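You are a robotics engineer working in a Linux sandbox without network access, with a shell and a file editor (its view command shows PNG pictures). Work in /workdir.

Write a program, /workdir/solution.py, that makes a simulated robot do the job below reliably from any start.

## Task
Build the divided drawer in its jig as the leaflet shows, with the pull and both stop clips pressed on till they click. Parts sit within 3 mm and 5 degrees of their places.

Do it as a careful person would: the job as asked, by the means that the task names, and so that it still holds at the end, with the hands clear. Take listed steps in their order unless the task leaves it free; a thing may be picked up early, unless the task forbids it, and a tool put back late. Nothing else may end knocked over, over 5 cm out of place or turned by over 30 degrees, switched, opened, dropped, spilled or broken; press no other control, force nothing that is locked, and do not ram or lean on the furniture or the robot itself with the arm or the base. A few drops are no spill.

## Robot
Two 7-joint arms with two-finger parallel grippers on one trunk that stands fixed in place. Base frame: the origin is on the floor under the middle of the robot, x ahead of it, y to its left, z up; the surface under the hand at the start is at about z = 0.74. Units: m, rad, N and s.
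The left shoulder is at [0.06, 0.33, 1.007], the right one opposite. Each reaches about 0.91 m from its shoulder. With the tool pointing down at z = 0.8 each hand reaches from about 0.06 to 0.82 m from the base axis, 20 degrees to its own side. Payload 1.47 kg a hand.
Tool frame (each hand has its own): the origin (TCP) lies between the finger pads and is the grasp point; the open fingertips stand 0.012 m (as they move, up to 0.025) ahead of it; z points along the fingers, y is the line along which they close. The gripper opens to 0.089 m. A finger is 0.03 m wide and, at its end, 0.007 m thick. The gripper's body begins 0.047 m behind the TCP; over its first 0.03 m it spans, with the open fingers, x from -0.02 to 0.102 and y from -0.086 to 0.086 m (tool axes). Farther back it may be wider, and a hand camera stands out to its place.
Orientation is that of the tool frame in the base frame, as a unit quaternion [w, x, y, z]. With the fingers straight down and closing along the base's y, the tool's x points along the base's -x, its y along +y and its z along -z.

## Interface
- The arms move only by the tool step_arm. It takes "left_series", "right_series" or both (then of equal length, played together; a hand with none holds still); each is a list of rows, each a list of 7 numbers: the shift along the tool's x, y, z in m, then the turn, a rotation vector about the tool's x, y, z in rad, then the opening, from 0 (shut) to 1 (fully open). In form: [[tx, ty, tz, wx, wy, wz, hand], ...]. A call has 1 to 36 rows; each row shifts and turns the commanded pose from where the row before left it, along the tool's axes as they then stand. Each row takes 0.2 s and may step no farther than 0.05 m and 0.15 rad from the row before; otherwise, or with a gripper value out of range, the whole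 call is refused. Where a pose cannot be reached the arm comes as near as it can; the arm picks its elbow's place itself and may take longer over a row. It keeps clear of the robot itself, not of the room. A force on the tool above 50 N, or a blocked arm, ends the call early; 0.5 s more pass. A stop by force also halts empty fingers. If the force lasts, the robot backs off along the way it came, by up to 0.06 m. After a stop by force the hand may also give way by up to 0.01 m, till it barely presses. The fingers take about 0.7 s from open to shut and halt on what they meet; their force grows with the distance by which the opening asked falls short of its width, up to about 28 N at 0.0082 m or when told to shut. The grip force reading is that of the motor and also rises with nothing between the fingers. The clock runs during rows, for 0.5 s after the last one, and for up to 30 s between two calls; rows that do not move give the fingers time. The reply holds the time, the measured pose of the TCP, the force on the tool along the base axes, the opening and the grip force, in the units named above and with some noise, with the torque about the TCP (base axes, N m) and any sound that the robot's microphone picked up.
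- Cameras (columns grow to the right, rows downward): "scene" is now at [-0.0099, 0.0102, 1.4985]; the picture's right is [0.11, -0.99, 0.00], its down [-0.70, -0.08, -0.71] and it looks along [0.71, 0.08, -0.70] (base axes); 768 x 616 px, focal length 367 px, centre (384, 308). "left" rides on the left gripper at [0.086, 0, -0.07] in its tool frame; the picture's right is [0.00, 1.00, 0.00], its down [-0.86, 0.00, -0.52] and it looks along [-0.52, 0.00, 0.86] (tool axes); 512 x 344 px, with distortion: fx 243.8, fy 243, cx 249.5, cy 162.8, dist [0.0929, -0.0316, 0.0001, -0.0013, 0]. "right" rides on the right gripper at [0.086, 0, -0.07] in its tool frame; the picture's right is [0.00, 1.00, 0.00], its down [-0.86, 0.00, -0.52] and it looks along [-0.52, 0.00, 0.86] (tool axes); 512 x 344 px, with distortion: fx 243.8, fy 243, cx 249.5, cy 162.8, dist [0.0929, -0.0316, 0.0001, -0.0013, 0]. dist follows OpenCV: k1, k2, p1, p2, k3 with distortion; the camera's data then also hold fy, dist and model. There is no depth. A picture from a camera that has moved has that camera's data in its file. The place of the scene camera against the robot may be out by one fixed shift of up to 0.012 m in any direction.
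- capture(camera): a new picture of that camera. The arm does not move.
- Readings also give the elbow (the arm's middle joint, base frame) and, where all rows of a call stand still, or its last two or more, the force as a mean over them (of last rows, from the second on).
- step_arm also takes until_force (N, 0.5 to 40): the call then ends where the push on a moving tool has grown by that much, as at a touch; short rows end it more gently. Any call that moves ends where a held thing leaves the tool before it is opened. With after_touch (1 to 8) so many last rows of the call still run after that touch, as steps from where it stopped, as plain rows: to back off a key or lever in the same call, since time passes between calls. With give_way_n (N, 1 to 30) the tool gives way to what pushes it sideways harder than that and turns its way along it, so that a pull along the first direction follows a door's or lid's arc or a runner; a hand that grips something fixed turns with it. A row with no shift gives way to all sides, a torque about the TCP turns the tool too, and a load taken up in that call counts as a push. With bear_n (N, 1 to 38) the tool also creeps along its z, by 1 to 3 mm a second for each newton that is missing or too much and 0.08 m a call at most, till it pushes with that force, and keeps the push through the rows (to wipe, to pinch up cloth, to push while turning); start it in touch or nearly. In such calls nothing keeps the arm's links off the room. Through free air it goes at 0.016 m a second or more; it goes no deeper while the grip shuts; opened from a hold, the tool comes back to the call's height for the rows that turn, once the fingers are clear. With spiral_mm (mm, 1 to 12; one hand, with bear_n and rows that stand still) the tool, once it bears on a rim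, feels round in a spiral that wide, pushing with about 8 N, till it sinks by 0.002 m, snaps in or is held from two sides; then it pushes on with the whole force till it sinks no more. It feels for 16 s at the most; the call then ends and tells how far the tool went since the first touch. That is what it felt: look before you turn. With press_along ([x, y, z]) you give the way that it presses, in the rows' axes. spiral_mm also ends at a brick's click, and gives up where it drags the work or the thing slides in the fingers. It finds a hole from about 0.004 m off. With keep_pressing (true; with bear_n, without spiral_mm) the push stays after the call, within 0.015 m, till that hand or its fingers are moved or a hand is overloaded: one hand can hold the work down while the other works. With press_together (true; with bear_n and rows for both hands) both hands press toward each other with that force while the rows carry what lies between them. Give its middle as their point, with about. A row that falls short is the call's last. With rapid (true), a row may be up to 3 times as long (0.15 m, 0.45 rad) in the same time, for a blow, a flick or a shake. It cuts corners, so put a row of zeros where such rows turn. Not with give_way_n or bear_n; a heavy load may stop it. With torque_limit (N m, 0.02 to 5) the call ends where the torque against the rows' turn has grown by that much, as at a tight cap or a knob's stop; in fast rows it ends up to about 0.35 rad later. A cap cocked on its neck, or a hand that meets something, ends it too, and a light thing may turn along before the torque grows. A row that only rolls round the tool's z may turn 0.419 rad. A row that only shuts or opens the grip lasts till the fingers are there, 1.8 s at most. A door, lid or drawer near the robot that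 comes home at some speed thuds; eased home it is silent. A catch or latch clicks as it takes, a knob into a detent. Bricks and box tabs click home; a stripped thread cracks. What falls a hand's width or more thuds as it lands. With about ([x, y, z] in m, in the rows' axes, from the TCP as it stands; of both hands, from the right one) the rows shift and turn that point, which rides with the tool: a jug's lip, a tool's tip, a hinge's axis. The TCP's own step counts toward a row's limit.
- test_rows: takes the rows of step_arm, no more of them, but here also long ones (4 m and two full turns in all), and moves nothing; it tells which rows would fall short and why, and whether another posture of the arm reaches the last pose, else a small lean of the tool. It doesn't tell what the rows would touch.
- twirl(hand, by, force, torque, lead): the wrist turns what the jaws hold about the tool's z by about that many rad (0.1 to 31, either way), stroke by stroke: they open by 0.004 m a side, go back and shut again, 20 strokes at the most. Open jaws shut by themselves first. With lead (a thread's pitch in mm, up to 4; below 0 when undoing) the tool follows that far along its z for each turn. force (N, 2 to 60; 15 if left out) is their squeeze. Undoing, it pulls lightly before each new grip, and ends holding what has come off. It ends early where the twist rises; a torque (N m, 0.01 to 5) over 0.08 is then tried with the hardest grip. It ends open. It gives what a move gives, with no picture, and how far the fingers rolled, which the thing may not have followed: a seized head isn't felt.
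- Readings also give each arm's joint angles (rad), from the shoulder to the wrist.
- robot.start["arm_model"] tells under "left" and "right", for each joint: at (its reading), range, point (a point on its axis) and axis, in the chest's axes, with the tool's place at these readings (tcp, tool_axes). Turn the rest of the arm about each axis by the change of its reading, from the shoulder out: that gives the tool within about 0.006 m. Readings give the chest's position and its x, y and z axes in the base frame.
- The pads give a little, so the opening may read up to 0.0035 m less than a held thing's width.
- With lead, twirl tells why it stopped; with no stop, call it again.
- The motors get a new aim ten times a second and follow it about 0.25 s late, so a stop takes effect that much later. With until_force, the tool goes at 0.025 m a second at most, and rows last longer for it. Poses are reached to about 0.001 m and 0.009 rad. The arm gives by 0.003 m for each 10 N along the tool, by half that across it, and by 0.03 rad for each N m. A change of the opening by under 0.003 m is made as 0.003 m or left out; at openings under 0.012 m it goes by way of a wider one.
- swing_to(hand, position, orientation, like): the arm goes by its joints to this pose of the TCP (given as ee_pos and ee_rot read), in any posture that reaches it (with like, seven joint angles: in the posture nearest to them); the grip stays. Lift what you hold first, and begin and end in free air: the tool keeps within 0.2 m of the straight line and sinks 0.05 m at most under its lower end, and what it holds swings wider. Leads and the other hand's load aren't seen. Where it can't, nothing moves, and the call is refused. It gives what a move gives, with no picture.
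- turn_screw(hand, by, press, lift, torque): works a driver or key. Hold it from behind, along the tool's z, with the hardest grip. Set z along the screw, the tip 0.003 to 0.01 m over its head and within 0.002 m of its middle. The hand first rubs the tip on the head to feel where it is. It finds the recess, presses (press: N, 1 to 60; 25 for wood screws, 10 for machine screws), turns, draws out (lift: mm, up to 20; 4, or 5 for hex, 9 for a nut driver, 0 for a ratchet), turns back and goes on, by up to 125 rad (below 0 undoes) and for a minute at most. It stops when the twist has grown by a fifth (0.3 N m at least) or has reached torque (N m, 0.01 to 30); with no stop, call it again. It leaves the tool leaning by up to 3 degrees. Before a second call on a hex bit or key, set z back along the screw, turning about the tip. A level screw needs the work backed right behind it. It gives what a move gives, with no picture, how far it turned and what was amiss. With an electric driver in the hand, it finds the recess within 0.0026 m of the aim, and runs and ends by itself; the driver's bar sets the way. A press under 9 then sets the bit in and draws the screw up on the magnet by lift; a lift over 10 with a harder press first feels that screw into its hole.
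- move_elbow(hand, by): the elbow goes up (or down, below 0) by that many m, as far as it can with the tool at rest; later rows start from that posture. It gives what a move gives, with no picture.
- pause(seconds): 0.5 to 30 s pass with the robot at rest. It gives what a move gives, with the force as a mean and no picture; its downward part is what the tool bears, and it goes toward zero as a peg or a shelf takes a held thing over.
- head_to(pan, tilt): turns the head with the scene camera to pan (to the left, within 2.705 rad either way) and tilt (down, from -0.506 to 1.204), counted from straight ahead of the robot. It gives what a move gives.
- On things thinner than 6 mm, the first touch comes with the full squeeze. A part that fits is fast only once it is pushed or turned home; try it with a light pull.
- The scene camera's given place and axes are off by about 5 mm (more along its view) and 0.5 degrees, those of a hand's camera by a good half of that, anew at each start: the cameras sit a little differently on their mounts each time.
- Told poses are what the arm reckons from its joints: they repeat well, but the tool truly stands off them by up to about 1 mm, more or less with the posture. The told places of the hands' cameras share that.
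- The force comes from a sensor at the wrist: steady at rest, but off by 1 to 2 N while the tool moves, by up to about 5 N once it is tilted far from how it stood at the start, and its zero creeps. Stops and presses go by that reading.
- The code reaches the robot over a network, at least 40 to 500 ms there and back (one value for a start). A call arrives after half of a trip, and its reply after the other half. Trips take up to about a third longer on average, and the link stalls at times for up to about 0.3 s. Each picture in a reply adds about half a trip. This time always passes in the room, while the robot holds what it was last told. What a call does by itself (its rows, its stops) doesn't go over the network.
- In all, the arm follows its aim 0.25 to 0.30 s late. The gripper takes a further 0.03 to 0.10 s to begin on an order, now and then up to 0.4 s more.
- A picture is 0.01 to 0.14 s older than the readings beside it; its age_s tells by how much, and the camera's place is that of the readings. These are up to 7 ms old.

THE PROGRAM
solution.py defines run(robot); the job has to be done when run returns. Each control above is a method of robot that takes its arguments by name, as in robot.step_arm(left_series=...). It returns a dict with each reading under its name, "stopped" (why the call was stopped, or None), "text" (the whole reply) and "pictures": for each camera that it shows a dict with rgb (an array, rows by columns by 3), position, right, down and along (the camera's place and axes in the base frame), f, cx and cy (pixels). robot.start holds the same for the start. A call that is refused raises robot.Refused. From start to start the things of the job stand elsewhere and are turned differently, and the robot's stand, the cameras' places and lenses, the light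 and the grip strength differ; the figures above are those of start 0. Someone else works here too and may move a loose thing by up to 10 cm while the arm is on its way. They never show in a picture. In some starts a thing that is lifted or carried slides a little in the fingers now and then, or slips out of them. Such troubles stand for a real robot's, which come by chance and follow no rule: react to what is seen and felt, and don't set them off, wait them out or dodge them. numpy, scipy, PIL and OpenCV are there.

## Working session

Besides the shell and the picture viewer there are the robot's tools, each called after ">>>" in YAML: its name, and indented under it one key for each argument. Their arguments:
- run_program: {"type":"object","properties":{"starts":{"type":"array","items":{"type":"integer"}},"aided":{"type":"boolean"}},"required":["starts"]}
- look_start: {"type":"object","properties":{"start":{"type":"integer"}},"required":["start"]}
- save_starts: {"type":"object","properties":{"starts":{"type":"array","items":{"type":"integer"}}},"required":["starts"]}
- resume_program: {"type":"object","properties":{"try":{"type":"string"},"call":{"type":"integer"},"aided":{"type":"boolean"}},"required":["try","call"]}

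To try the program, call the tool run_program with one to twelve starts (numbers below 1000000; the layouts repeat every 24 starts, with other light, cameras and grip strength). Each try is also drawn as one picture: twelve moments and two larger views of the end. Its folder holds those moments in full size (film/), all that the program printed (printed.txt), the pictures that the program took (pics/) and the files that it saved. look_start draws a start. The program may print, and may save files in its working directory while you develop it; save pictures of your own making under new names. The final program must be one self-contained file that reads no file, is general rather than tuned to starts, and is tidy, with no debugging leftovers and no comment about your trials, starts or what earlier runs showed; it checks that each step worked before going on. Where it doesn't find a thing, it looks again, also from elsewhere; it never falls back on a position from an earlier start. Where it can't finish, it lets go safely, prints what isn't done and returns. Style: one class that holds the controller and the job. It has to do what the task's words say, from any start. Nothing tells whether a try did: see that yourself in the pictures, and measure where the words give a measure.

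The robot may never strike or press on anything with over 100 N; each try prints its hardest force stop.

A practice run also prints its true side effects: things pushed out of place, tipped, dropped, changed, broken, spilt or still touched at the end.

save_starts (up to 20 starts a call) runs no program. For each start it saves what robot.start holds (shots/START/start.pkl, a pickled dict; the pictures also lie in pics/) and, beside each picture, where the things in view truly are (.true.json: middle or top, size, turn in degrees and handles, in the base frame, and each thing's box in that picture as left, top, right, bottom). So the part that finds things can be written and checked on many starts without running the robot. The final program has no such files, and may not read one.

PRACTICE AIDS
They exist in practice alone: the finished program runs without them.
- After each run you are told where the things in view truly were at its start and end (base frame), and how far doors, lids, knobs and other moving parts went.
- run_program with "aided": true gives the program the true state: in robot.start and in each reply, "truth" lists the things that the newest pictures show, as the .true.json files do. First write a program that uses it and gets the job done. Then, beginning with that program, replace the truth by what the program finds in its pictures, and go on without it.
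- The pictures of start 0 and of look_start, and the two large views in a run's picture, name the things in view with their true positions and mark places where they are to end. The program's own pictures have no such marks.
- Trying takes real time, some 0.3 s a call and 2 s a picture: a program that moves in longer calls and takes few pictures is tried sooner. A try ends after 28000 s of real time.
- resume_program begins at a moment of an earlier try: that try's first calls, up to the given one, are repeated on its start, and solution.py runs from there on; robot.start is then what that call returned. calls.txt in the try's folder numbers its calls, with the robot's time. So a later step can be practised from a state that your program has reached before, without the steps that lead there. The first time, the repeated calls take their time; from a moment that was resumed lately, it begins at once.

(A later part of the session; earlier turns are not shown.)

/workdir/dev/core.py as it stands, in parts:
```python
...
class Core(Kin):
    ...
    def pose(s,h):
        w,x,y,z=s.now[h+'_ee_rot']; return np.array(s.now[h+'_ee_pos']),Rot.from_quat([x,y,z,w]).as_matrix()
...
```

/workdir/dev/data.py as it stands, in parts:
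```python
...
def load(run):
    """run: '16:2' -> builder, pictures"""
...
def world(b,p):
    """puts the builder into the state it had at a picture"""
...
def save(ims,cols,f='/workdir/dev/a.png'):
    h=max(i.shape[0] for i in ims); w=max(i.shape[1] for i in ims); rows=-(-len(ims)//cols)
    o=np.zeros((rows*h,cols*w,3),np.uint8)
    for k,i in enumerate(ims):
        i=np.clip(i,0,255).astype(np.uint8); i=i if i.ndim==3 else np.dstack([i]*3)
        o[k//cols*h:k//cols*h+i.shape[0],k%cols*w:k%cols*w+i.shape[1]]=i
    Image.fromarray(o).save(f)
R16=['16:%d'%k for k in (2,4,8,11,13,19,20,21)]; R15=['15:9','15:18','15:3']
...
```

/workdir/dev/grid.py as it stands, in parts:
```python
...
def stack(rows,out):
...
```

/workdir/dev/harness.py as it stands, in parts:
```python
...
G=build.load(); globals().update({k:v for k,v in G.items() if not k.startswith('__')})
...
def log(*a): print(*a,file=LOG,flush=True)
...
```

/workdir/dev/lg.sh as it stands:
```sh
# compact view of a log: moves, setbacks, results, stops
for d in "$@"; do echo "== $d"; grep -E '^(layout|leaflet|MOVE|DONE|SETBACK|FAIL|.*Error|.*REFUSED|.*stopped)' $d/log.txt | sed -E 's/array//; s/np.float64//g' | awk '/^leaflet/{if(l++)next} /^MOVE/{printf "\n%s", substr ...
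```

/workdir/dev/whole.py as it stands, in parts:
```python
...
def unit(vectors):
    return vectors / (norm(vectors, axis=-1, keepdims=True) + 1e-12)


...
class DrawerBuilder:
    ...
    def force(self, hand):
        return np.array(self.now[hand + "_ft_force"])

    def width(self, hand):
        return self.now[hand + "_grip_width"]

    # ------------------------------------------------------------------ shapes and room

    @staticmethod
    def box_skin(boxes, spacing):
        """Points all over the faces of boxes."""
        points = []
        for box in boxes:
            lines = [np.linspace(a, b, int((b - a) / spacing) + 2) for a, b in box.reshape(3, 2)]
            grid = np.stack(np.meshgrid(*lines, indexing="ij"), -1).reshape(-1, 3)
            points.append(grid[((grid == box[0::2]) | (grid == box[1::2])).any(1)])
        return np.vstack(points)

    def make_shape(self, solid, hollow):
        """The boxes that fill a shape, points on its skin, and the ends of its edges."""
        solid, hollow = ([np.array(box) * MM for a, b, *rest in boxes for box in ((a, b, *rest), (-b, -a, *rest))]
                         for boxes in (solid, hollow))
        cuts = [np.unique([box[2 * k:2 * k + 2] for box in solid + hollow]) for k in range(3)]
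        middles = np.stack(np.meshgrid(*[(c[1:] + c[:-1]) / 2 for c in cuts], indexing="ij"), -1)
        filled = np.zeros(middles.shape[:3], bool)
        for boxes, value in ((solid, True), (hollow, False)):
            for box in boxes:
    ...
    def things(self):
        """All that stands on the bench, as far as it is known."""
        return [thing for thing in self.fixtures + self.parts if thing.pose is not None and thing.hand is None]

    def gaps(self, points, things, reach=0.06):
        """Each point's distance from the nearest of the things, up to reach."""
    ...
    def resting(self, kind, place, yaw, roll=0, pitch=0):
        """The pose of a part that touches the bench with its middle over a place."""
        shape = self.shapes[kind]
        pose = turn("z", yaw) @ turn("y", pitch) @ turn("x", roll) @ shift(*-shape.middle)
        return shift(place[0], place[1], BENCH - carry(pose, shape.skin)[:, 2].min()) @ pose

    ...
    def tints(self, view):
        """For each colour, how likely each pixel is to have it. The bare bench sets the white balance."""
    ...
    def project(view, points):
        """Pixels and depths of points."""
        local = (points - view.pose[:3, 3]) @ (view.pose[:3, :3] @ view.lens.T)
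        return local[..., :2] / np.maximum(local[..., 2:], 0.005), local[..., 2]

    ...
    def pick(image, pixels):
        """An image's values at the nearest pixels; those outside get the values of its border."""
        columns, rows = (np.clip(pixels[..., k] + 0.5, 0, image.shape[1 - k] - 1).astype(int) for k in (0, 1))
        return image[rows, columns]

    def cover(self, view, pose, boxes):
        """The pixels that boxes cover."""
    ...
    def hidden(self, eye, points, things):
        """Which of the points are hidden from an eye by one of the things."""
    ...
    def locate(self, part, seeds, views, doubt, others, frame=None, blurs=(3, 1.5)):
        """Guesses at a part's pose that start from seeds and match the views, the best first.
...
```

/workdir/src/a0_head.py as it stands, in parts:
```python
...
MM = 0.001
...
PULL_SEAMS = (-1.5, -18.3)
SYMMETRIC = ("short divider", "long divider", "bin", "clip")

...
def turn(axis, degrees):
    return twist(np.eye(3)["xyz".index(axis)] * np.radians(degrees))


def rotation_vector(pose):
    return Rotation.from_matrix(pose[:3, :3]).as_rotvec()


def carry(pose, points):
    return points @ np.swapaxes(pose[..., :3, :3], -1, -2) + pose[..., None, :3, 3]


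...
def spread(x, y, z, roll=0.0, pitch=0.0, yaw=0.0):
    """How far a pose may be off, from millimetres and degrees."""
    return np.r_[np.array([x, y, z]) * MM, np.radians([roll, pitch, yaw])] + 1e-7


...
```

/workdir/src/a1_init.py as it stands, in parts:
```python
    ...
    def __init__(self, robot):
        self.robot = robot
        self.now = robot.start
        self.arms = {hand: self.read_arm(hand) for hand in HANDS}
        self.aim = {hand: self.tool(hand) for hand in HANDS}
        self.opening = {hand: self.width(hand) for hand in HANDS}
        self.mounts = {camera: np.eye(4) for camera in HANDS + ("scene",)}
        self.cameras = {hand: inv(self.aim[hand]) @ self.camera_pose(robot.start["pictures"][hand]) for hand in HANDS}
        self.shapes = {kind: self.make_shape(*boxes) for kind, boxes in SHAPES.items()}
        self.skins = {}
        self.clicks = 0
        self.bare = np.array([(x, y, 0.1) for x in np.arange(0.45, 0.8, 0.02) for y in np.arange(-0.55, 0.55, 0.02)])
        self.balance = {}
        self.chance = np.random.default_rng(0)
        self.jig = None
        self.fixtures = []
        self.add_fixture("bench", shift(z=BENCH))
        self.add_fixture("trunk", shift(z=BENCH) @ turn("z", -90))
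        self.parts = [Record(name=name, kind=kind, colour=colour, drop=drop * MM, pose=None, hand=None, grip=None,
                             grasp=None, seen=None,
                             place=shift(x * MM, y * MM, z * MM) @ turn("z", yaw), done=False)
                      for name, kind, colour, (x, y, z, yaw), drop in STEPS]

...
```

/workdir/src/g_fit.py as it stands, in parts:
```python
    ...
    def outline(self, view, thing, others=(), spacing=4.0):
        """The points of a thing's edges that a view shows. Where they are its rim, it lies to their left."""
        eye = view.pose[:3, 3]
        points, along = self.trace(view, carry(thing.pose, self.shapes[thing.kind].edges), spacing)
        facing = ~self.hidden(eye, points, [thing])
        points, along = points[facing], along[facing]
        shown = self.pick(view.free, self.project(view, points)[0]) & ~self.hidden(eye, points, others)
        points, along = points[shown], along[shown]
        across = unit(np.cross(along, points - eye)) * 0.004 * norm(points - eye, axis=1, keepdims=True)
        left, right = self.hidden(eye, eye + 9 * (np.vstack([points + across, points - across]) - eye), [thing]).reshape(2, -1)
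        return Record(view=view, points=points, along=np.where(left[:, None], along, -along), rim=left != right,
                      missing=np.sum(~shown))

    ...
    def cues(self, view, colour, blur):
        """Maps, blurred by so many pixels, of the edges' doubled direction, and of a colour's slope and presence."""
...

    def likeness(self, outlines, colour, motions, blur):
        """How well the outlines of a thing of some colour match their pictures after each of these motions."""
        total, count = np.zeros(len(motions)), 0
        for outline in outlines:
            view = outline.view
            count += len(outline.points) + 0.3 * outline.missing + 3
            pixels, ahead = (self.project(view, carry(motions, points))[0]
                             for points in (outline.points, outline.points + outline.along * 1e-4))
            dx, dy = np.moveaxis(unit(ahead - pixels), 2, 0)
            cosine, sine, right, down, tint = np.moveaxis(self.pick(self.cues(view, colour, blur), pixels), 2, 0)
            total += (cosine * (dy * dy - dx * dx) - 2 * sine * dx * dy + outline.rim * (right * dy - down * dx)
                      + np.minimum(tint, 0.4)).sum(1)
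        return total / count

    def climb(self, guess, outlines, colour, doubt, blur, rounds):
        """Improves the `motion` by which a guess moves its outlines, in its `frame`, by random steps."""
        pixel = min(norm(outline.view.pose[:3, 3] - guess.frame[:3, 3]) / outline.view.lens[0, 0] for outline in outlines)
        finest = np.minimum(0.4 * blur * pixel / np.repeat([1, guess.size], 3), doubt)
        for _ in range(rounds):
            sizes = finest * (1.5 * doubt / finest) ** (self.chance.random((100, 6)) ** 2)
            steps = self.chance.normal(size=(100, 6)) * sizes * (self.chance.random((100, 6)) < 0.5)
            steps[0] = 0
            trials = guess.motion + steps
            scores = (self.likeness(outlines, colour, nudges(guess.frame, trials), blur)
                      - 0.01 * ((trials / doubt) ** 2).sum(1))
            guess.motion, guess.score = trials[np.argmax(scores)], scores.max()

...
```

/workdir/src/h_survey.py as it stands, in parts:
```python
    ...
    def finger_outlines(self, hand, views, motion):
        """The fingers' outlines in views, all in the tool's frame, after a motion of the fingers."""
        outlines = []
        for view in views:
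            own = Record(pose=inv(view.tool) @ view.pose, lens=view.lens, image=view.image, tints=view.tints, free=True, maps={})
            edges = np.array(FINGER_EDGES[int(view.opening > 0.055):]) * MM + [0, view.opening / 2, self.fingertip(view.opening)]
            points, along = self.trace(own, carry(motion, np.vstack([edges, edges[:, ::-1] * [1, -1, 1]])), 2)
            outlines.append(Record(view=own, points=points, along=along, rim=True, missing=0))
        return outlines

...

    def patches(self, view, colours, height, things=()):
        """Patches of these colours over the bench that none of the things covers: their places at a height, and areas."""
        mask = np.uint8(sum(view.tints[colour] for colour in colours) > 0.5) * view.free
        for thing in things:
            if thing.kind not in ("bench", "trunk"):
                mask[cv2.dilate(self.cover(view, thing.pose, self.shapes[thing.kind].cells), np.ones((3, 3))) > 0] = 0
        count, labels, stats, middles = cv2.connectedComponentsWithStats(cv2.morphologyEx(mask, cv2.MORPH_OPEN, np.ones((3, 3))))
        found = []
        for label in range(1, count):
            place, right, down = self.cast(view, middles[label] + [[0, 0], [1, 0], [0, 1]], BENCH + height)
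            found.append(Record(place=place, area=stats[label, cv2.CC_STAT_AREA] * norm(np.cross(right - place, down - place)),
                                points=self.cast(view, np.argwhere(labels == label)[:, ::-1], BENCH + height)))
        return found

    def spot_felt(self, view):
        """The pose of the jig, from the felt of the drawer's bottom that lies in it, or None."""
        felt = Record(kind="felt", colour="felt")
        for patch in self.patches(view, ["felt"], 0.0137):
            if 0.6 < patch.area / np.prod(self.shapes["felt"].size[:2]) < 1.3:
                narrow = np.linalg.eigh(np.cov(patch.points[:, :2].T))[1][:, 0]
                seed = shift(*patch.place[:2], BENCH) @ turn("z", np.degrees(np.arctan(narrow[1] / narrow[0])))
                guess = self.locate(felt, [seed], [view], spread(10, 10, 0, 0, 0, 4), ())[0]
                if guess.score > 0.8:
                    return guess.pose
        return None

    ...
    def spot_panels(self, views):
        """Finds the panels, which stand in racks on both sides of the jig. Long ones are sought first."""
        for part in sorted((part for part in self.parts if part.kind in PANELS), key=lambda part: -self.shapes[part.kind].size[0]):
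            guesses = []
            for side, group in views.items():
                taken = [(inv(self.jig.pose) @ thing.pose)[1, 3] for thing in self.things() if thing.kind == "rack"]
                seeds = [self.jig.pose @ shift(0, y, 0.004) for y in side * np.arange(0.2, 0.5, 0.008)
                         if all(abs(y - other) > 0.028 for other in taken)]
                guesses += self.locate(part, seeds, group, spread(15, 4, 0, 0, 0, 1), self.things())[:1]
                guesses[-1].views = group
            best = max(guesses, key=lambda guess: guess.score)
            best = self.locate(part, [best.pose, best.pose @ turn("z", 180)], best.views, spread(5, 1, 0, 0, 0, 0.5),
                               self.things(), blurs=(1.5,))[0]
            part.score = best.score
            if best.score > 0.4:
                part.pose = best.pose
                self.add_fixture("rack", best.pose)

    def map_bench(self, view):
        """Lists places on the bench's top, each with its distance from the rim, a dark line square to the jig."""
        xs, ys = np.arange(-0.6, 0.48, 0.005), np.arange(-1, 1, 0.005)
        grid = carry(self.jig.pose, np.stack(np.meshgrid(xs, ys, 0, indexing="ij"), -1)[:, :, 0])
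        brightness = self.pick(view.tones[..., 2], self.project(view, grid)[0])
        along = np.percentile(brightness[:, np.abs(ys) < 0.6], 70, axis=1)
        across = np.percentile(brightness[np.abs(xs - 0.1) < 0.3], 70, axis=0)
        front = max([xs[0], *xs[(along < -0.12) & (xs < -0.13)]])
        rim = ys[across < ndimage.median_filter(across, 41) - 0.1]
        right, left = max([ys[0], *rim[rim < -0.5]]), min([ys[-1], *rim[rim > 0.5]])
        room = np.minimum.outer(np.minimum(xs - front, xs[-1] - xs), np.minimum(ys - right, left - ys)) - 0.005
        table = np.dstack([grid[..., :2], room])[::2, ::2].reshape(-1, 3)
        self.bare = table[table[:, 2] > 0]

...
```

```bash
cd /workdir; python3 - <<'E'
p='src/h_survey.py'; s=open(p).read()
s=s.replace("            part.score = best.score\n","")
open(p,'w').write(s)
p='src/a0_head.py'; s=open(p).read()
s=s.replace('SYMMETRIC = (','''RESTS = {"clip": ((0, 0), (119, 0), (0, 90)), "bin": ((0, 0), (90, 0), (180, 0), (0, 90))}
SYMMETRIC = (''')
open(p,'w').write(s)
E
cat > src/i_find.py <<'E'

    # ------------------------------------------------------------------ finding parts

    def middle(self, thing, pose=None):
        return carry(thing.pose if pose is None else pose, self.shapes[thing.kind].middle[None])[0]

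    def leads(self, part, views):
        """Places on the bench at which the views show something like the part, the likeliest first."""
        shape = self.shapes[part.kind]
        metal = part.kind == "pull"
        alike = [thing for thing in self.things() if metal or thing.kind in ("leaflet", part.kind)
                 and getattr(thing, "colour", part.colour) == part.colour]
        usual = 0.45 * (np.prod(shape.size) / shape.size).sum() * (0.7 if part.kind == "clip" else 1)
        found = [(k, patch.place, min(patch.area / usual, usual / patch.area)) for k, view in enumerate(views)
                 for patch in self.patches(view, ["white", "felt"] if metal else [part.colour], shape.middle[2], alike)
                 if norm(self.bare[:, :2] - patch.place[:2], axis=1).min() < 0.012]
        ranked = []
        for _, place, fit in found:
            support = {k: other_fit for k, other, other_fit in sorted(found, key=lambda lead: lead[2]) if norm(other - place) < 0.025}
            ranked.append(Record(place=place, merit=fit + sum(support.values())))
        chosen = []
        for lead in sorted(ranked, key=lambda lead: -lead.merit):
            if lead.merit > 0.3 and all(norm(lead.place - other.place) > 0.03 for other in chosen):
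                chosen.append(lead)
        return chosen

    def identify(self, part, place, views):
        """The best guess at the pose of a part that rests near a place."""
        rests = RESTS.get(part.kind, ((0, 0), (90, 0), (-90, 0), (180, 0), (0, 90)))
        near = [lead.place for lead in self.leads(part, views) if norm(lead.place - place) < 0.03] + [place]
        seeds = [self.resting(part.kind, near[0], yaw, *rest) for rest in rests for yaw in range(0, 360, 20)]
        return self.locate(part, seeds, views, spread(8, 8, 0, 0, 0, 10), self.things(), blurs=(6, 3, 1.5))

    def turn_pull(self, pose, views):
        """The pull's pose or its reverse: only two seams in its top tell the lip from the channel."""
        lines = np.zeros(2)
        for view, side, seam in itertools.product(views, (0, 1), PULL_SEAMS):
            grid = np.stack(np.meshgrid(np.arange(-20, 21.0), seam + np.array([-1.4, 0, 1.4]), 14), -1)[:, :, 0]
            pixels = self.project(view, carry(pose @ turn("z", 180 * side), grid * MM))[0]
            near, on, far = np.log(cv2.remap(view.image.mean(2), np.float32(pixels), None, cv2.INTER_CUBIC).clip(9))
            lines[side] += (np.abs(on - (near + far) / 2) * self.pick(view.free, pixels).all(0)).sum()
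        self.lines = lines
        return pose @ turn("z", 180 * np.argmax(lines))
E
cd dev; cat > t.py <<'E'
from data import *
def err(T,U): return np.r_[(T-U)[:3,3]*1e3,np.degrees(norm(rotation_vector(T@inv(U))))]
for r in sys.argv[1:] or R16+R15:
    b,P=load(r); world(b,P[-1]); lf=[t for t in b.fixtures if t.kind=='leaflet'][0].pose; world(b,P[0]); [t for t in b.fixtures if t.kind=='leaflet'][0].pose=lf
    T=[p.pose for p in b.parts]
    for p in b.parts[8:]: p.pose=None
    V=[view(b,p) for p in P if p['tag'] in('parked','felt','rack')]; b.map_bench(V[0]); o=[]
    for p,U in list(zip(b.parts,T))[8:13]:
        L=b.leads(p,V); C=[b.middle(q,W) for q,W in zip(b.parts,T) if q.colour==p.colour and q.kind==p.kind]
        o.append(p.name[-4:]+' '+' '.join('%.1f:%d'%(l.merit,min(norm(l.place-c) for c in C)*1e3) for l in L[:5]))
    print(r,' | '.join(o))
E
python3 t.py
```

```text
16:2  bin 1.8:5 |  bin 2.8:2 |  bin 1.7:3 | pull 3.1:2 2.3:522 1.8:307 1.8:553 1.7:619 | clip 3.5:10 2.3:6
16:4  bin 3.2:7 |  bin 3.0:3 |  bin 1.7:2 | pull 1.9:69 1.8:472 1.7:291 1.6:553 1.6:541 | clip 5.9:6 4.0:7
16:8  bin 2.2:19 |  bin 2.0:2 0.8:37 |  bin 3.5:4 | pull 2.8:6 2.0:190 1.9:109 1.9:482 1.8:347 | clip 4.1:4 2.5:10
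16:11  bin 3.2:7 |  bin 3.3:7 |  bin 2.8:13 | pull 2.1:7 2.0:185 1.8:540 1.8:280 1.5:416 | clip 4.0:6 2.1:4
16:13  bin 1.6:1 0.4:35 |  bin 2.9:4 |  bin 3.3:5 | pull 2.2:4 1.7:509 1.1:1020 1.0:1217 0.9:729 | clip 5.0:5 4.2:9
16:19  bin 3.3:19 1.8:23 |  bin 3.3:8 |  bin 1.8:4 | pull 2.7:5 1.9:221 1.5:86 1.5:810 1.3:769 | clip 2.5:5 2.5:4
16:20  bin 1.1:1 |  bin 1.7:1 1.1:40 |  bin 1.7:2 | pull 2.7:3 2.0:194 2.0:1007 1.6:518 1.6:486 | clip 3.5:10 1.9:6
16:21  bin 2.4:10 |  bin 2.3:1 1.7:30 |  bin 3.5:6 | pull 2.5:4 1.9:412 1.5:730 1.5:439 1.3:59 | clip 2.9:3 2.1:8
15:9  bin 1.8:14 |  bin 2.6:0 |  bin 1.0:4 | pull 1.9:8 1.9:466 1.9:176 1.9:519 1.5:94 | clip 2.5:7
15:18  bin 1.2:2 |  bin 2.3:6 |  bin 1.0:3 | pull 2.4:2 0.7:625 0.7:495 0.5:542 0.5:70 | clip 1.9:7 1.8:4
15:3  bin 2.2:4 |  bin 1.2:2 |  bin 1.5:1 | pull 1.2:727 1.1:551 1.1:661 0.8:489 0.7:193 | clip 2.7:6 2.7:9
```

```bash
cd /workdir/dev; cat > t.py <<'E'
from data import *
ims=[]
for r in ['16:4','15:3','16:11']:
    b,P=load(r); world(b,P[-1]); lf=[t for t in b.fixtures if t.kind=='leaflet'][0].pose; world(b,P[0]); [t for t in b.fixtures if t.kind=='leaflet'][0].pose=lf
    U=b.parts[11].pose
    for p in b.parts[8:]: p.pose=None
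    V=[view(b,p) for p in P if p['tag'] in('parked','felt','rack')]; b.map_bench(V[0])
    for v in (V[0],V[-2],V[-1]):
        im=v.image.copy(); m=v.tints['white']+v.tints['felt']>.5; e=m^(cv2.erode(np.uint8(m),np.ones((3,3)))>0); im[e]=(255,0,0)
        u=b.project(v,b.middle(b.parts[11],U)[None])[0][0]; cv2.circle(im,tuple(int(x) for x in u),18,(0,0,255)); ims.append(im if v.camera!='scene' else im[120:464,150:662])
        print(r,b.pick(v.tones,u))
save(ims,3)
E
python3 t.py
```

```text
16:4 [-0.01  0.05 -0.28]
16:4 [-0.05  0.12  0.04]
16:4 [-0.02  0.05 -0.09]
15:3 [-0.03  0.07 -0.28]
15:3 [ 0.09 -0.09 -1.11]
15:3 [-0.05  0.07  0.02]
16:11 [-0.04  0.06 -0.13]
16:11 [-0.04  0.1   0.08]
16:11 [ 0.02 -0.04 -0.34]
```

View /workdir/dev/a.png

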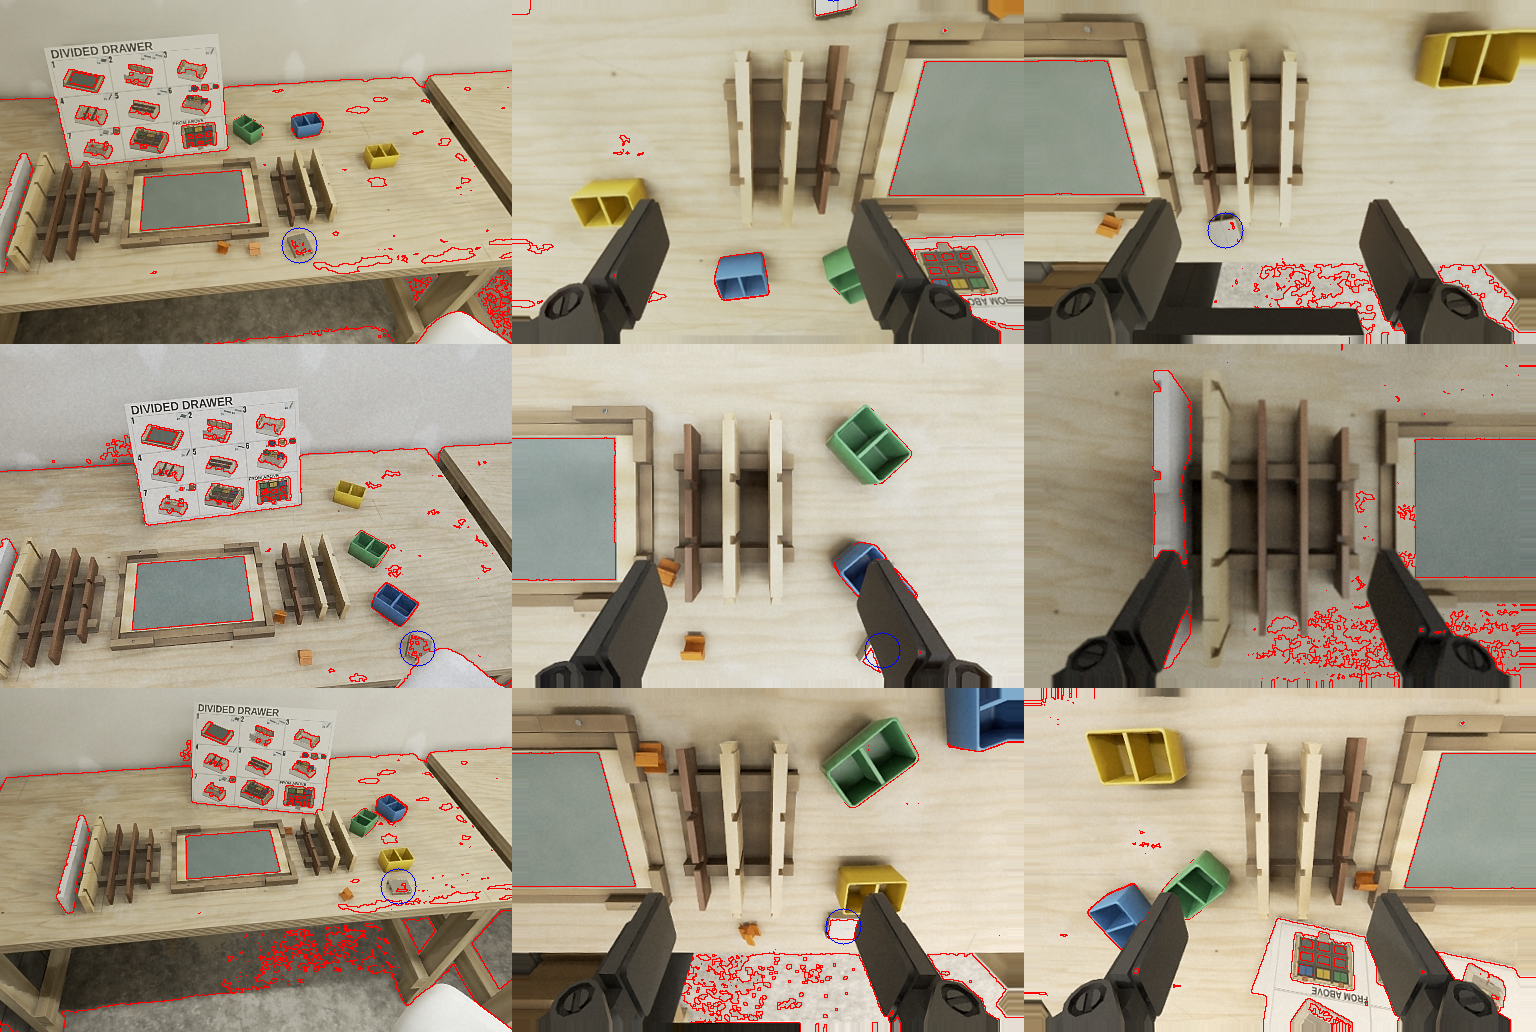

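```bash
cd /workdir/dev; cat > t.py <<'E'
from data import *
S=[];H=[];B=[]
for r in R16+R15:
    b,P=load(r); world(b,P[0]); q=b.parts[11]
    for p in P:
        if p['tag'] in('parked','rack','loose pull','felt'):
            v=view(b,p); m=cv2.erode(b.cover(v,q.pose,np.array([[-.023,.023,-.019,.019,.0139,.014]])),np.ones((3,3)))>0
            m&=v.free
            if m.sum()<60 or b.hidden(v.pose[:3,3],b.middle(q)[None]+[0,0,.008],[t for t in b.things() if t is not q])[0]: continue
            loc=np.dstack([cv2.medianBlur(np.uint8(np.clip(v.tones[...,k]*s+128,0,255)),61)/s-128/s for k,s in enumerate((400,300,100))])
            d=np.median((v.tones-loc)[m],0); (S if v.camera=='scene' else H).append(d*100)
            if v.camera=='scene':
                g=np.c_[b.bare[:,:2],np.full(len(b.bare),.74)]; g=g[b.gaps(g,[t for t in b.things() if t.kind!='bench'])>.03]; g=g[~b.hidden(v.pose[:3,3],g,b.things())]
                B.append(b.pick(cv2.blur(v.tones-loc,(7,7)),b.project(v,g)[0])*100)
np.set_printoptions(precision=0); print(np.array(S).T); print(np.array(H).T); np.set_printoptions(precision=1); B=np.vstack(B); print(np.percentile(B,[.1,1,5,50,95,99,99.9],axis=0).T); B=B[(abs(B)<[3,8,20]).all(1)]; print(np.cov(B.T))
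E
python3 t.py
```

```text
[[ -1.  -0.  -1.  -2.  -2.  -3.  -2.  -2.  -1.  -1.  -2.]
 [  6.   4.   5.   3.   5.   6.   4.   6.   4.   4.   4.]
 [-27. -29. -20. -22. -22. -19. -27. -17. -29. -23. -26.]]
[[ -6.  -5.  -5.  -3.  -1.  -1.  -0.  -3.  -4.  -2.  -1.  -1.  -0.  -3.  -1.  -1.  -0.  -4.  -1.  -1.  -1.  -3.  -1.  -1.  -1.  -2.  -1.   0.  -2.  -0.  -3.  -1.  -1.  -1.  -1.  -2.  -1.  -1.  -0.
   -2.  -5.]
 [  9.  10.  12.   7.   2.   2.   2.   9.  12.   6.   2.   3.   2.   8.   3.   3.   2.   9.   3.   2.   2.   7.   1.   2.   2.   5.   4.   1.   4.   1.   7.   2.   2.   2.   3.   4.   2.   1.   1.
    5.  10.]
 [ 12.  16.   5.  -6.  -3.   2. -10.   5.   7.  -5.  -4.   4. -12.   6.   3.  -6.  -2.   8.   6.  -1.  -3.   7.   5.   1.  -2.  -0.   0. -11.  -7.  -2.   3.   4.   5.  -2.  -6.   9.   1.   8.  -4.
    2.  15.]]
[[-14.8  -5.3  -2.3  -0.1   1.9   2.9   4.8]
 [-17.3  -4.   -2.3   0.6   4.3   8.7  16.3]
 [-74.5 -11.8  -4.2   1.7   9.5  20.   27.2]]
[[ 1.  -1.5 -2.6]
 [-1.5  3.   3.5]
 [-2.6  3.5 12.8]]
```

```bash
cd /workdir; python3 - <<'E'
p='src/h_survey.py'; s=open(p).read()
a=s.index('    def patches'); b=s.index('        for thing in things:',a)
s=s[:a]+'''    def patches(self, view, mask, height, things=()):
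        """The patches of a mask that none of the things covers: their places at a height over the bench, and areas."""
        mask = np.uint8(mask & view.free)
'''+s[b:]
s=s.replace('self.patches(view, ["felt"], 0.0137)','self.patches(view, view.tints["felt"] > 0.5, 0.0137)')
open(p,'w').write(s)
p='src/i_find.py'; s=open(p).read()
s=s.replace('''    def leads(self''','''    @staticmethod
    def looks_like(part, view):
        """The pixels that have a part's colour. The pull mirrors the room, so it is only a bit duller than the bench."""
        if part.kind != "pull":
            return view.tints[part.colour] > 0.5
        tones = np.dstack([3 * (view.tones[..., 1] - view.tones[..., 0]), view.tones[..., 2]])
        cooler, brighter = (tone - cv2.medianBlur(np.uint8(np.clip(100 * tone + 128.5, 0, 255)), 61) / 100 + 1.28
                            for tone in tones.transpose(2, 0, 1))
        return (brighter < -0.11) & (cooler > 0.04) | (cooler > 0.33)

    def leads(self''')
s=s.replace('self.patches(view, ["white", "felt"] if metal else [part.colour], shape.middle[2], alike)','self.patches(view, self.looks_like(part, view), shape.middle[2], alike)')
s=s.replace('''        metal = part.kind == "pull"
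        alike = [thing for thing in self.things() if metal or thing.kind in ("leaflet", part.kind)
                 and getattr(thing, "colour", part.colour) == part.colour]''','''        alike = [thing for thing in self.things()
                 if part.kind == "pull" or thing.kind == "leaflet" or getattr(thing, "colour", None) == part.colour]''')
open(p,'w').write(s)
E
cd dev; cat > t.py <<'E'
from data import *
def err(T,U,sym): return min((np.r_[(b.middle(p,T)-b.middle(p,W))*1e3,np.degrees(norm(rotation_vector(T@inv(W))))] for W in ([U,U@turn('z',180)] if sym else [U])),key=lambda e:e[3])
for r in sys.argv[1:] or R16+R15:
    b,P=load(r); world(b,P[-1]); lf=[t for t in b.fixtures if t.kind=='leaflet'][0].pose; world(b,P[0]); [t for t in b.fixtures if t.kind=='leaflet'][0].pose=lf
    T=[p.pose for p in b.parts]; p=b.parts[11]; U=p.pose; p.pose=None
    V=[view(b,p) for p in P if p['tag'] in('parked','felt','rack')]; b.map_bench(V[0])
    print(r,' '.join('%.1f:%d'%(l.merit,norm(l.place-b.middle(p,U))*1e3) for l in b.leads(p,V)[:5]),'|',' '.join('%.1f:%d'%(l.merit,norm(l.place-b.middle(p,U))*1e3) for l in b.leads(p,V[:1])[:5]))
    p.pose=U
    for p in b.parts[8:]:
        pics=[q for q in P if q['tag']=='loose '+p.name]
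        if not pics: continue
        U=p.pose; W=[view(b,q) for q in pics]; p.pose=None; t0=time.time(); G=b.identify(p,b.middle(p,U)+[.005,-.005,0],W); g=G[0]; x=''
        if p.kind=='pull': g.pose=b.turn_pull(g.pose,W); x=b.lines
        other=[h.score for h in G if err(h.pose,g.pose,True)[3]>10]
        print('    ',p.name,len(W),'%.2f'%g.score,np.round(other[:1],2),np.round(err(g.pose,U,p.kind!='pull'),1),'%.0fs'%(time.time()-t0),x); p.pose=U
E
(python3 t.py 16:2 16:4 16:8 16:11 16:13 > o1.txt 2>&1 &  python3 t.py 16:19 16:20 16:21 15:9 15:18 15:3 > o2.txt 2>&1; wait); cat o1.txt o2.txt | sed 's/  */ /g'
```

```text
16:2 2.7:7 2.2:127 2.1:451 1.6:188 1.6:991 | 1.6:991 1.5:5 1.4:952
 green bin 2 1.75 [] [ -0.8 -0.3 0. 180. ] 1s 
 yellow bin 3 1.05 [] [ 2.5 -0.1 0. 180. ] 2s 
 blue bin 3 1.28 [] [ -0.7 -0.5 0. 180. ] 2s 
 pull 3 0.99 [] [ 0.1 0.1 -0. 0.4] 2s [ 5.11 41.7 ]
 left clip 3 1.38 [] [0.4 0.4 0.3 0.2] 1s 
 right clip 3 1.18 [] [0.2 0.2 0.3 0.3] 1s 
16:4 2.9:438 2.3:51 2.1:2 1.6:141 1.4:996 | 1.7:2 1.4:996 1.1:641 1.1:1059 0.5:577
 green bin 3 1.57 [] [ -0.8 0.4 -0. 180. ] 2s 
 yellow bin 3 0.70 [] [ -0.3 -3.4 0. 180. ] 2s 
 blue bin 3 1.31 [] [ -0.8 0.2 -0. 180. ] 1s 
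 pull 3 0.94 [] [-0.1 -0.6 -0. 0.1] 2s [ 1.83 44.53]
 left clip 3 1.45 [1.3] [-0.4 0.2 0.3 0.2] 1s 
 right clip 3 1.31 [1.08] [-0.2 0.2 0.3 0.1] 1s 
16:8 2.9:620 2.2:6 2.2:204 1.6:762 1.6:1171 | 1.8:6 1.6:1171 0.7:123 0.5:737 0.4:1199
 green bin 3 1.43 [] [ 0.1 0.3 0. 180. ] 2s 
 yellow bin 3 1.09 [] [ -0.2 -0.6 0. 180. ] 2s 
 blue bin 3 1.11 [] [ 0.9 0.8 -0. 180. ] 2s 
 pull 3 0.92 [] [-0.4 0.7 -0. 0.4] 2s [ 4.56 44.87]
 left clip 2 1.54 [] [-0.1 0.6 0.3 0.3] 1s 
 right clip 3 1.18 [1.03] [0.3 0. 0.3 0.4] 1s 
16:11 2.3:6 2.2:272 2.0:634 1.8:309 1.1:768 | 1.7:6 1.0:1078 0.6:1109 0.4:721
 green bin 3 1.48 [] [ 0.7 0.6 0. 180. ] 2s 
 yellow bin 3 1.16 [] [ 0.6 0.4 -0. 180. ] 2s 
 blue bin 3 1.37 [] [ 0.6 0.8 -0. 180. ] 2s 
 pull 3 0.96 [] [ 0.9 0.3 -0. 0.4] 2s [ 4.63 74.48]
 left clip 3 1.36 [1.26] [-0.1 0.8 0.3 0.2] 1s 
 right clip 3 1.40 [1.23] [0.1 1.2 0.3 0.1] 1s 
16:13 1.7:300 1.7:671 1.5:4 1.5:1218 1.2:813 | 1.5:1218 1.4:4 0.5:1237 0.5:812 0.3:763
 green bin 3 1.49 [] [ -0.8 0.5 0. 180. ] 2s 
 yellow bin 3 1.11 [] [ 0.4 0.7 0. 180. ] 2s 
 blue bin 3 1.55 [] [ -0.1 -0.2 0. 180. ] 1s 
 pull 3 0.83 [] [-0.9 -0.4 0. 0.1] 2s [67.98 1.77]
 left clip 3 1.40 [1.15] [-0.6 1.1 0.3 0.2] 1s 
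 right clip 3 1.43 [] [0.2 0.4 0.3 0.4] 1s 
16:19 1.8:625 1.7:935 1.7:267 1.4:7 1.3:1214 | 1.7:935 1.4:7 1.3:1214 0.9:760 0.9:459
 green bin 3 1.45 [] [ 0.4 0.8 0. 180. ] 2s 
 yellow bin 3 1.02 [] [ 0.7 0.4 0. 180. ] 2s 
 blue bin 2 1.29 [] [ -0.1 0.2 0. 180. ] 1s 
 pull 3 0.84 [] [0.6 0.9 0. 0.4] 2s [23.87 1.63]
 left clip 3 1.10 [] [-0.3 0.6 0.3 0.2] 1s 
 right clip 3 1.33 [1.06] [-0. 0.4 0.3 0.3] 1s 
16:20 2.8:600 1.9:1234 1.8:4 1.6:263 1.4:727 | 1.9:1234 1.6:4 1.2:1150 1.2:1061 1.1:645
 green bin 3 1.20 [] [ 0.6 0.2 0. 180. ] 2s 
 yellow bin 3 1.61 [] [ 0.3 0.3 -0. 180. ] 2s 
 blue bin 3 1.43 [] [ -0. -0. 0. 180.] 2s 
 pull 3 1.20 [] [ 0.1 -0. 0. 0.3] 2s [40.33 1.88]
 left clip 3 1.31 [] [0.6 0.2 0.3 0.4] 1s 
 right clip 3 1.26 [1.07] [ 0.4 -0.1 0.3 1. ] 1s 
16:21 2.1:262 2.1:238 1.9:615 1.8:272 1.7:8 | 1.7:8 1.5:940 1.1:247 0.7:1186 0.7:1208
 green bin 3 1.45 [] [ -1.4 0.3 0. 180. ] 2s 
 yellow bin 3 1.07 [] [ -0.3 0.2 0. 180. ] 2s 
 blue bin 3 0.89 [] [ 1.4 -1.6 0. 180. ] 2s 
 pull 3 0.80 [] [-1.4 0.4 0. 0.1] 2s [29.56 2.23]
 left clip 3 0.77 [0.75] [ 0.9 0. -0.7 142. ] 1s 
 right clip 3 1.18 [1.02] [-0.8 -0.4 0.3 0.3] 1s 
15:9 1.8:8 1.3:697 1.0:1285 0.9:1128 0.7:817 | 1.8:8 1.0:1285 0.9:1128 0.6:639 0.5:787
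15:18 2.0:1024 1.6:4 1.6:548 0.5:678 0.5:665 | 2.0:1024 1.6:4 0.5:983 0.3:545
15:3 1.9:973 1.9:1119 1.8:5 1.8:1233 1.8:1271 | 1.9:973 1.9:1119 1.8:1233 1.8:1271 1.7:5
```

```bash
cd /workdir; python3 - <<'E'
p='src/g_fit.py'; s=open(p).read()
a=s.index('    def likeness'); b=s.index('    def climb')
s=s[:a]+'''    def likeness(self, outlines, colour, motions, blur):
        """How well the outlines of a thing of some colour match their pictures after each of these motions."""
        total, count = np.zeros(len(motions)), 0
        for outline in outlines:
            view = outline.view
            count += np.sum(outline.rim) + 0.3 * outline.missing + 3
            pixels, ahead = (self.project(view, carry(motions, points))[0]
                             for points in (outline.points, outline.points + outline.along * 1e-4))
            dx, dy = np.moveaxis(unit(ahead - pixels), 2, 0)
            cosine, sine, right, down, tint = np.moveaxis(self.pick(self.cues(view, colour, blur), pixels), 2, 0)
            total += (cosine * (dy * dy - dx * dx) - 2 * sine * dx * dy
                      + np.where(outline.rim, right * dy - down * dx + np.minimum(tint, 0.4), -0.25)).sum(1)
        return total / count

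'''+s[b:]
s=s.replace("missing=np.sum(~shown))","missing=np.sum(~shown))")
open(p,'w').write(s)
p='src/h_survey.py'; s=open(p).read()
s=s.replace("rim=True, missing=0","rim=np.ones(len(points), bool), missing=0")
open(p,'w').write(s)
E
cd dev; sed -i "s/    print(r,' '.join.*/    print(r,[(round(l.merit,1),np.round(l.place[:2]-b.jig.pose[:2,3],2)) for l in b.leads(p,V[:1])[:4]],b.jig.pose[0,3])/" t.py
(python3 t.py 16:2 16:4 16:8 16:11 16:13 > o1.txt 2>&1 &  python3 t.py 16:19 16:20 16:21 15:9 15:18 15:3 > o2.txt 2>&1; wait); cat o1.txt o2.txt | sed 's/  */ /g; s/np.float64//g; s/array//g'
```

```text
16:2 [((1.6), ([-0.13, 0.76])), ((1.5), ([-0.15, -0.24])), ((1.4), ([0.48, 0.48]))] 0.66
 green bin 2 2.77 [] [-1.2 -0.7 -0. 0.3] 1s 
 yellow bin 3 2.05 [] [-0.2 -0.3 -0. 0.3] 2s 
 blue bin 3 2.33 [] [-0.2 -0.6 -0. 0. ] 2s 
 pull 3 1.01 [] [ 0.3 -0.2 0. 180. ] 2s [4.5 4.2]
 left clip 3 2.14 [] [0.4 0.4 0.3 0.2] 1s 
 right clip 3 1.73 [] [0.2 0.2 0.3 0.3] 1s 
16:4 [((1.7), ([-0.15, -0.23])), ((1.4), ([-0. , 0.76])), ((1.1), ([ 0.48, -0.34])), ((1.1), ([0.22, 0.76]))] 0.61
 green bin 3 2.58 [] [-0.7 0.4 -0. 0.2] 2s 
 yellow bin 3 1.13 [] [-0.9 -0.3 0. 0.5] 2s 
 blue bin 3 2.41 [] [-0.8 0.1 0. 0.3] 2s 
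 pull 3 0.94 [] [ 0.2 -0.8 0. 180. ] 2s [22.51 12.96]
 left clip 3 2.19 [1.82] [-0.4 0.3 0.3 0.1] 1s 
 right clip 3 1.89 [1.53] [-0.2 0.1 0.3 0.1] 1s 
16:8 [((1.8), ([-0.16, -0.42])), ((1.6), ([-0.13, 0.75])), ((0.7), ([-0.22, -0.31])), ((0.5), ([-0.23, 0.32]))] 0.71
 green bin 3 2.48 [] [0.3 0.1 0. 0.1] 2s 
 yellow bin 3 2.16 [] [-0.5 -0.2 -0. 0.4] 2s 
 blue bin 3 2.15 [] [ 0.8 0.6 -0. 0.2] 2s 
 pull 3 1.04 [] [ -0. 1.1 -0. 180. ] 2s [12.91 8.84]
 left clip 2 2.05 [1.96] [-0.1 0.6 0.3 0.3] 1s 
 right clip 3 1.61 [1.33] [0.3 0. 0.3 0.5] 1s 
16:11 [((1.7), ([-0.16, -0.43])), ((1.0), ([0.47, 0.45])), ((0.6), ([0.48, 0.48])), ((0.4), ([-0.12, 0.3 ]))] 0.71
 green bin 3 2.44 [] [0.5 0.6 0. 0.1] 2s 
 yellow bin 3 2.26 [] [ 0.3 0.6 -0. 0. ] 2s 
 blue bin 3 2.37 [] [ 0.7 0.8 -0. 0.3] 2s 
 pull 3 1.11 [1.06] [ 0.9 0.2 -0. 0.5] 2s [ 4.74 75.51]
 left clip 3 1.94 [1.78] [-0.1 0.8 0.3 0.1] 1s 
 right clip 3 2.26 [] [0. 1.2 0.3 0. ] 1s 
16:13 [((1.5), ([-0.15, 0.75])), ((1.4), ([-0.14, -0.47])), ((0.5), ([0.03, 0.76])), ((0.5), ([-0.11, 0.35]))] 0.71
 green bin 3 2.46 [] [-0.8 0.4 0. 0.4] 2s 
 yellow bin 3 2.20 [] [ 0.3 0. -0. 0.2] 2s 
 blue bin 3 2.62 [] [-0.2 -0.3 -0. 0.3] 2s 
 pull 3 1.07 [] [ -0.2 0.4 -0. 180. ] 2s [ 2.1 14.27]
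 left clip 3 2.14 [] [-0.6 1.1 0.3 0.1] 1s 
 right clip 3 2.06 [] [0.3 0.3 0.3 0.8] 1s 
16:19 [((1.7), ([0.48, 0.42])), ((1.4), ([ 0.1 , -0.44])), ((1.3), ([-0.14, 0.76])), ((0.9), ([-0.11, 0.3 ]))] 0.71
 green bin 3 2.52 [] [0.6 0.7 0. 0.2] 2s 
 yellow bin 3 2.05 [] [0.5 0.1 0. 0. ] 2s 
 blue bin 2 2.27 [] [0.9 0.2 0. 0.1] 1s 
 pull 3 0.67 [] [ 1.6 0.8 -0. 180. ] 2s [19.97 5.42]
 left clip 3 1.40 [] [-0.3 0.6 0.3 0.2] 1s 
 right clip 3 1.95 [] [-0. 0.4 0.3 0.4] 1s 
16:20 [((1.9), ([0.48, 0.66])), ((1.6), ([-0.16, -0.4 ])), ((1.2), ([-0.1 , 0.75])), ((1.2), ([0.48, 0.45]))] 0.56
 green bin 3 2.30 [] [ 0.7 -0.7 0. 0.1] 2s 
 yellow bin 3 2.73 [] [0.3 0.1 0. 0.2] 2s 
 blue bin 3 2.54 [] [-0.1 -0.2 0. 0.6] 2s 
 pull 3 1.43 [1.18] [ 0.1 -0. 0. 0.3] 2s [ 1.88 40.23]
 left clip 3 2.01 [] [0.6 0.2 0.3 0.1] 1s 
 right clip 3 1.86 [] [ 0.4 -0.1 0.3 1.1] 1s 
16:21 [((1.7), ([ 0.07, -0.43])), ((1.5), ([0.48, 0.42])), ((1.1), ([-0.12, -0.25])), ((0.7), ([0.02, 0.76]))] 0.66
 green bin 3 2.56 [] [-1.4 0.2 0. 0.1] 2s 
 yellow bin 3 2.10 [] [-0.6 0.1 0. 0.4] 2s 
 blue bin 3 1.76 [] [-1. -0.4 0. 0.2] 2s 
 pull 3 1.06 [] [ -1.2 0.3 -0. 180. ] 2s [ 5.46 12.1 ]
 left clip 3 0.93 [0.91] [ 0.9 0.1 -0.7 142. ] 1s 
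 right clip 3 1.51 [1.25] [-0.8 -0.4 0.3 0.3] 1s 
15:9 [((1.8), ([-0.16, -0.5 ])), ((1.0), ([0.48, 0.62])), ((0.9), ([0.48, 0.44])), ((0.6), ([ 0.47, -0.59]))] 0.71
15:18 [((2.0), ([0.48, 0.47])), ((1.6), ([-0.16, -0.34])), ((0.5), ([0.25, 0.56])), ((0.3), ([0.01, 0.19]))] 0.66
15:3 [((1.9), ([0.48, 0.27])), ((1.9), ([0.48, 0.46])), ((1.8), ([0.1 , 0.75])), ((1.8), ([0.22, 0.76]))] 0.46
```

```bash
cd /workdir; python3 - <<'E'
p='src/a1_init.py'; s=open(p).read()
s=s.replace('''        self.skins = {}
''','''        self.shapes["pull"].edges = np.vstack([self.shapes["pull"].edges,
                                               np.array([[(-25, y, 14), (25, y, 14)] for y in PULL_SEAMS]) * MM])
        self.skins = {}
''')
open(p,'w').write(s)
p='src/i_find.py'; s=open(p).read()
s=s.replace("if norm(self.bare[:, :2] - patch.place[:2], axis=1).min() < 0.012]","if self.is_on_bench(patch.place)]")
s=s.replace('''    @staticmethod
    def looks_like''','''    def is_on_bench(self, place):
        return norm(self.bare[self.bare[:, 2] > 0.012, :2] - place[:2], axis=1).min() < 0.009

    @staticmethod
    def looks_like''')
open(p,'w').write(s)
p='src/h_survey.py'; s=open(p).read()
s=s.replace("np.arange(-0.6, 0.48, 0.005)","np.arange(-0.6, 0.47, 0.005)")
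open(p,'w').write(s)
E
cd dev; sed -i "s/for p in b.parts\[8:\]:/for p in b.parts[11:12]:/" t.py
(python3 t.py 16:2 16:4 16:8 16:11 16:13 > o1.txt 2>&1 &  python3 t.py 16:19 16:20 16:21 15:9 15:18 15:3 > o2.txt 2>&1; wait); cat o1.txt o2.txt | sed 's/  */ /g; s/np.float64//g; s/array//g'
```

```text
16:2 [((1.5), ([-0.15, -0.24]))] 0.66
 pull 3 1.32 [] [ 0.2 -0.1 0. 0.4] 2s [47.38 4.56]
16:4 [((1.7), ([-0.15, -0.23])), ((0.5), ([-0.11, 0.35])), ((0.5), ([0.25, 0.56]))] 0.61
 pull 3 1.29 [0.92] [-0. -0.8 -0. 0. ] 2s [44.89 1.94]
16:8 [((1.8), ([-0.16, -0.42])), ((0.4), ([-0.08, -0.18])), ((0.3), ([-0.16, 0.29]))] 0.71
 pull 3 1.34 [1.04] [-0.3 0.7 -0. 0.3] 2s [46.45 4.51]
16:11 [((1.7), ([-0.16, -0.43])), ((0.4), ([-0.12, 0.3 ]))] 0.71
 pull 3 1.40 [1.06] [ 1. 0.4 -0. 0.5] 2s [69.76 4.29]
16:13 [((1.4), ([-0.14, -0.47])), ((0.5), ([-0.11, 0.35])), ((0.3), ([-0.13, 0.3 ]))] 0.71
 pull 3 1.19 [1.07] [-0.9 -0.5 -0. 0. ] 2s [65.25 1.71]
16:19 [((1.4), ([ 0.1 , -0.44])), ((0.9), ([-0.11, 0.3 ]))] 0.71
 pull 3 1.01 [0.68] [ 0.6 0.6 -0. 0.3] 2s [12.08 2.16]
16:20 [((1.6), ([-0.16, -0.4 ])), ((0.5), ([-0.11, 0.35])), ((0.4), ([0.01, 0.19]))] 0.56
 pull 3 1.66 [] [0.1 0.1 0. 0.4] 2s [42.05 2.21]
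16:21 [((1.7), ([ 0.07, -0.43])), ((1.1), ([-0.12, -0.25])), ((0.5), ([0.01, 0.18])), ((0.4), ([0.25, 0.56]))] 0.66
 pull 3 1.26 [1.05] [-1.3 0.3 0. 0.1] 2s [30.86 1.73]
15:9 [((1.8), ([-0.16, -0.5 ])), ((0.5), ([-0.13, 0.3 ]))] 0.71
15:18 [((1.6), ([-0.16, -0.34])), ((0.5), ([0.25, 0.56])), ((0.3), ([0.01, 0.19]))] 0.66
15:3 [((1.8), ([0.1 , 0.75])), ((1.8), ([0.22, 0.76])), ((1.7), ([-0.17, -0.45])), ((1.6), ([0.36, 0.77]))] 0.46
```

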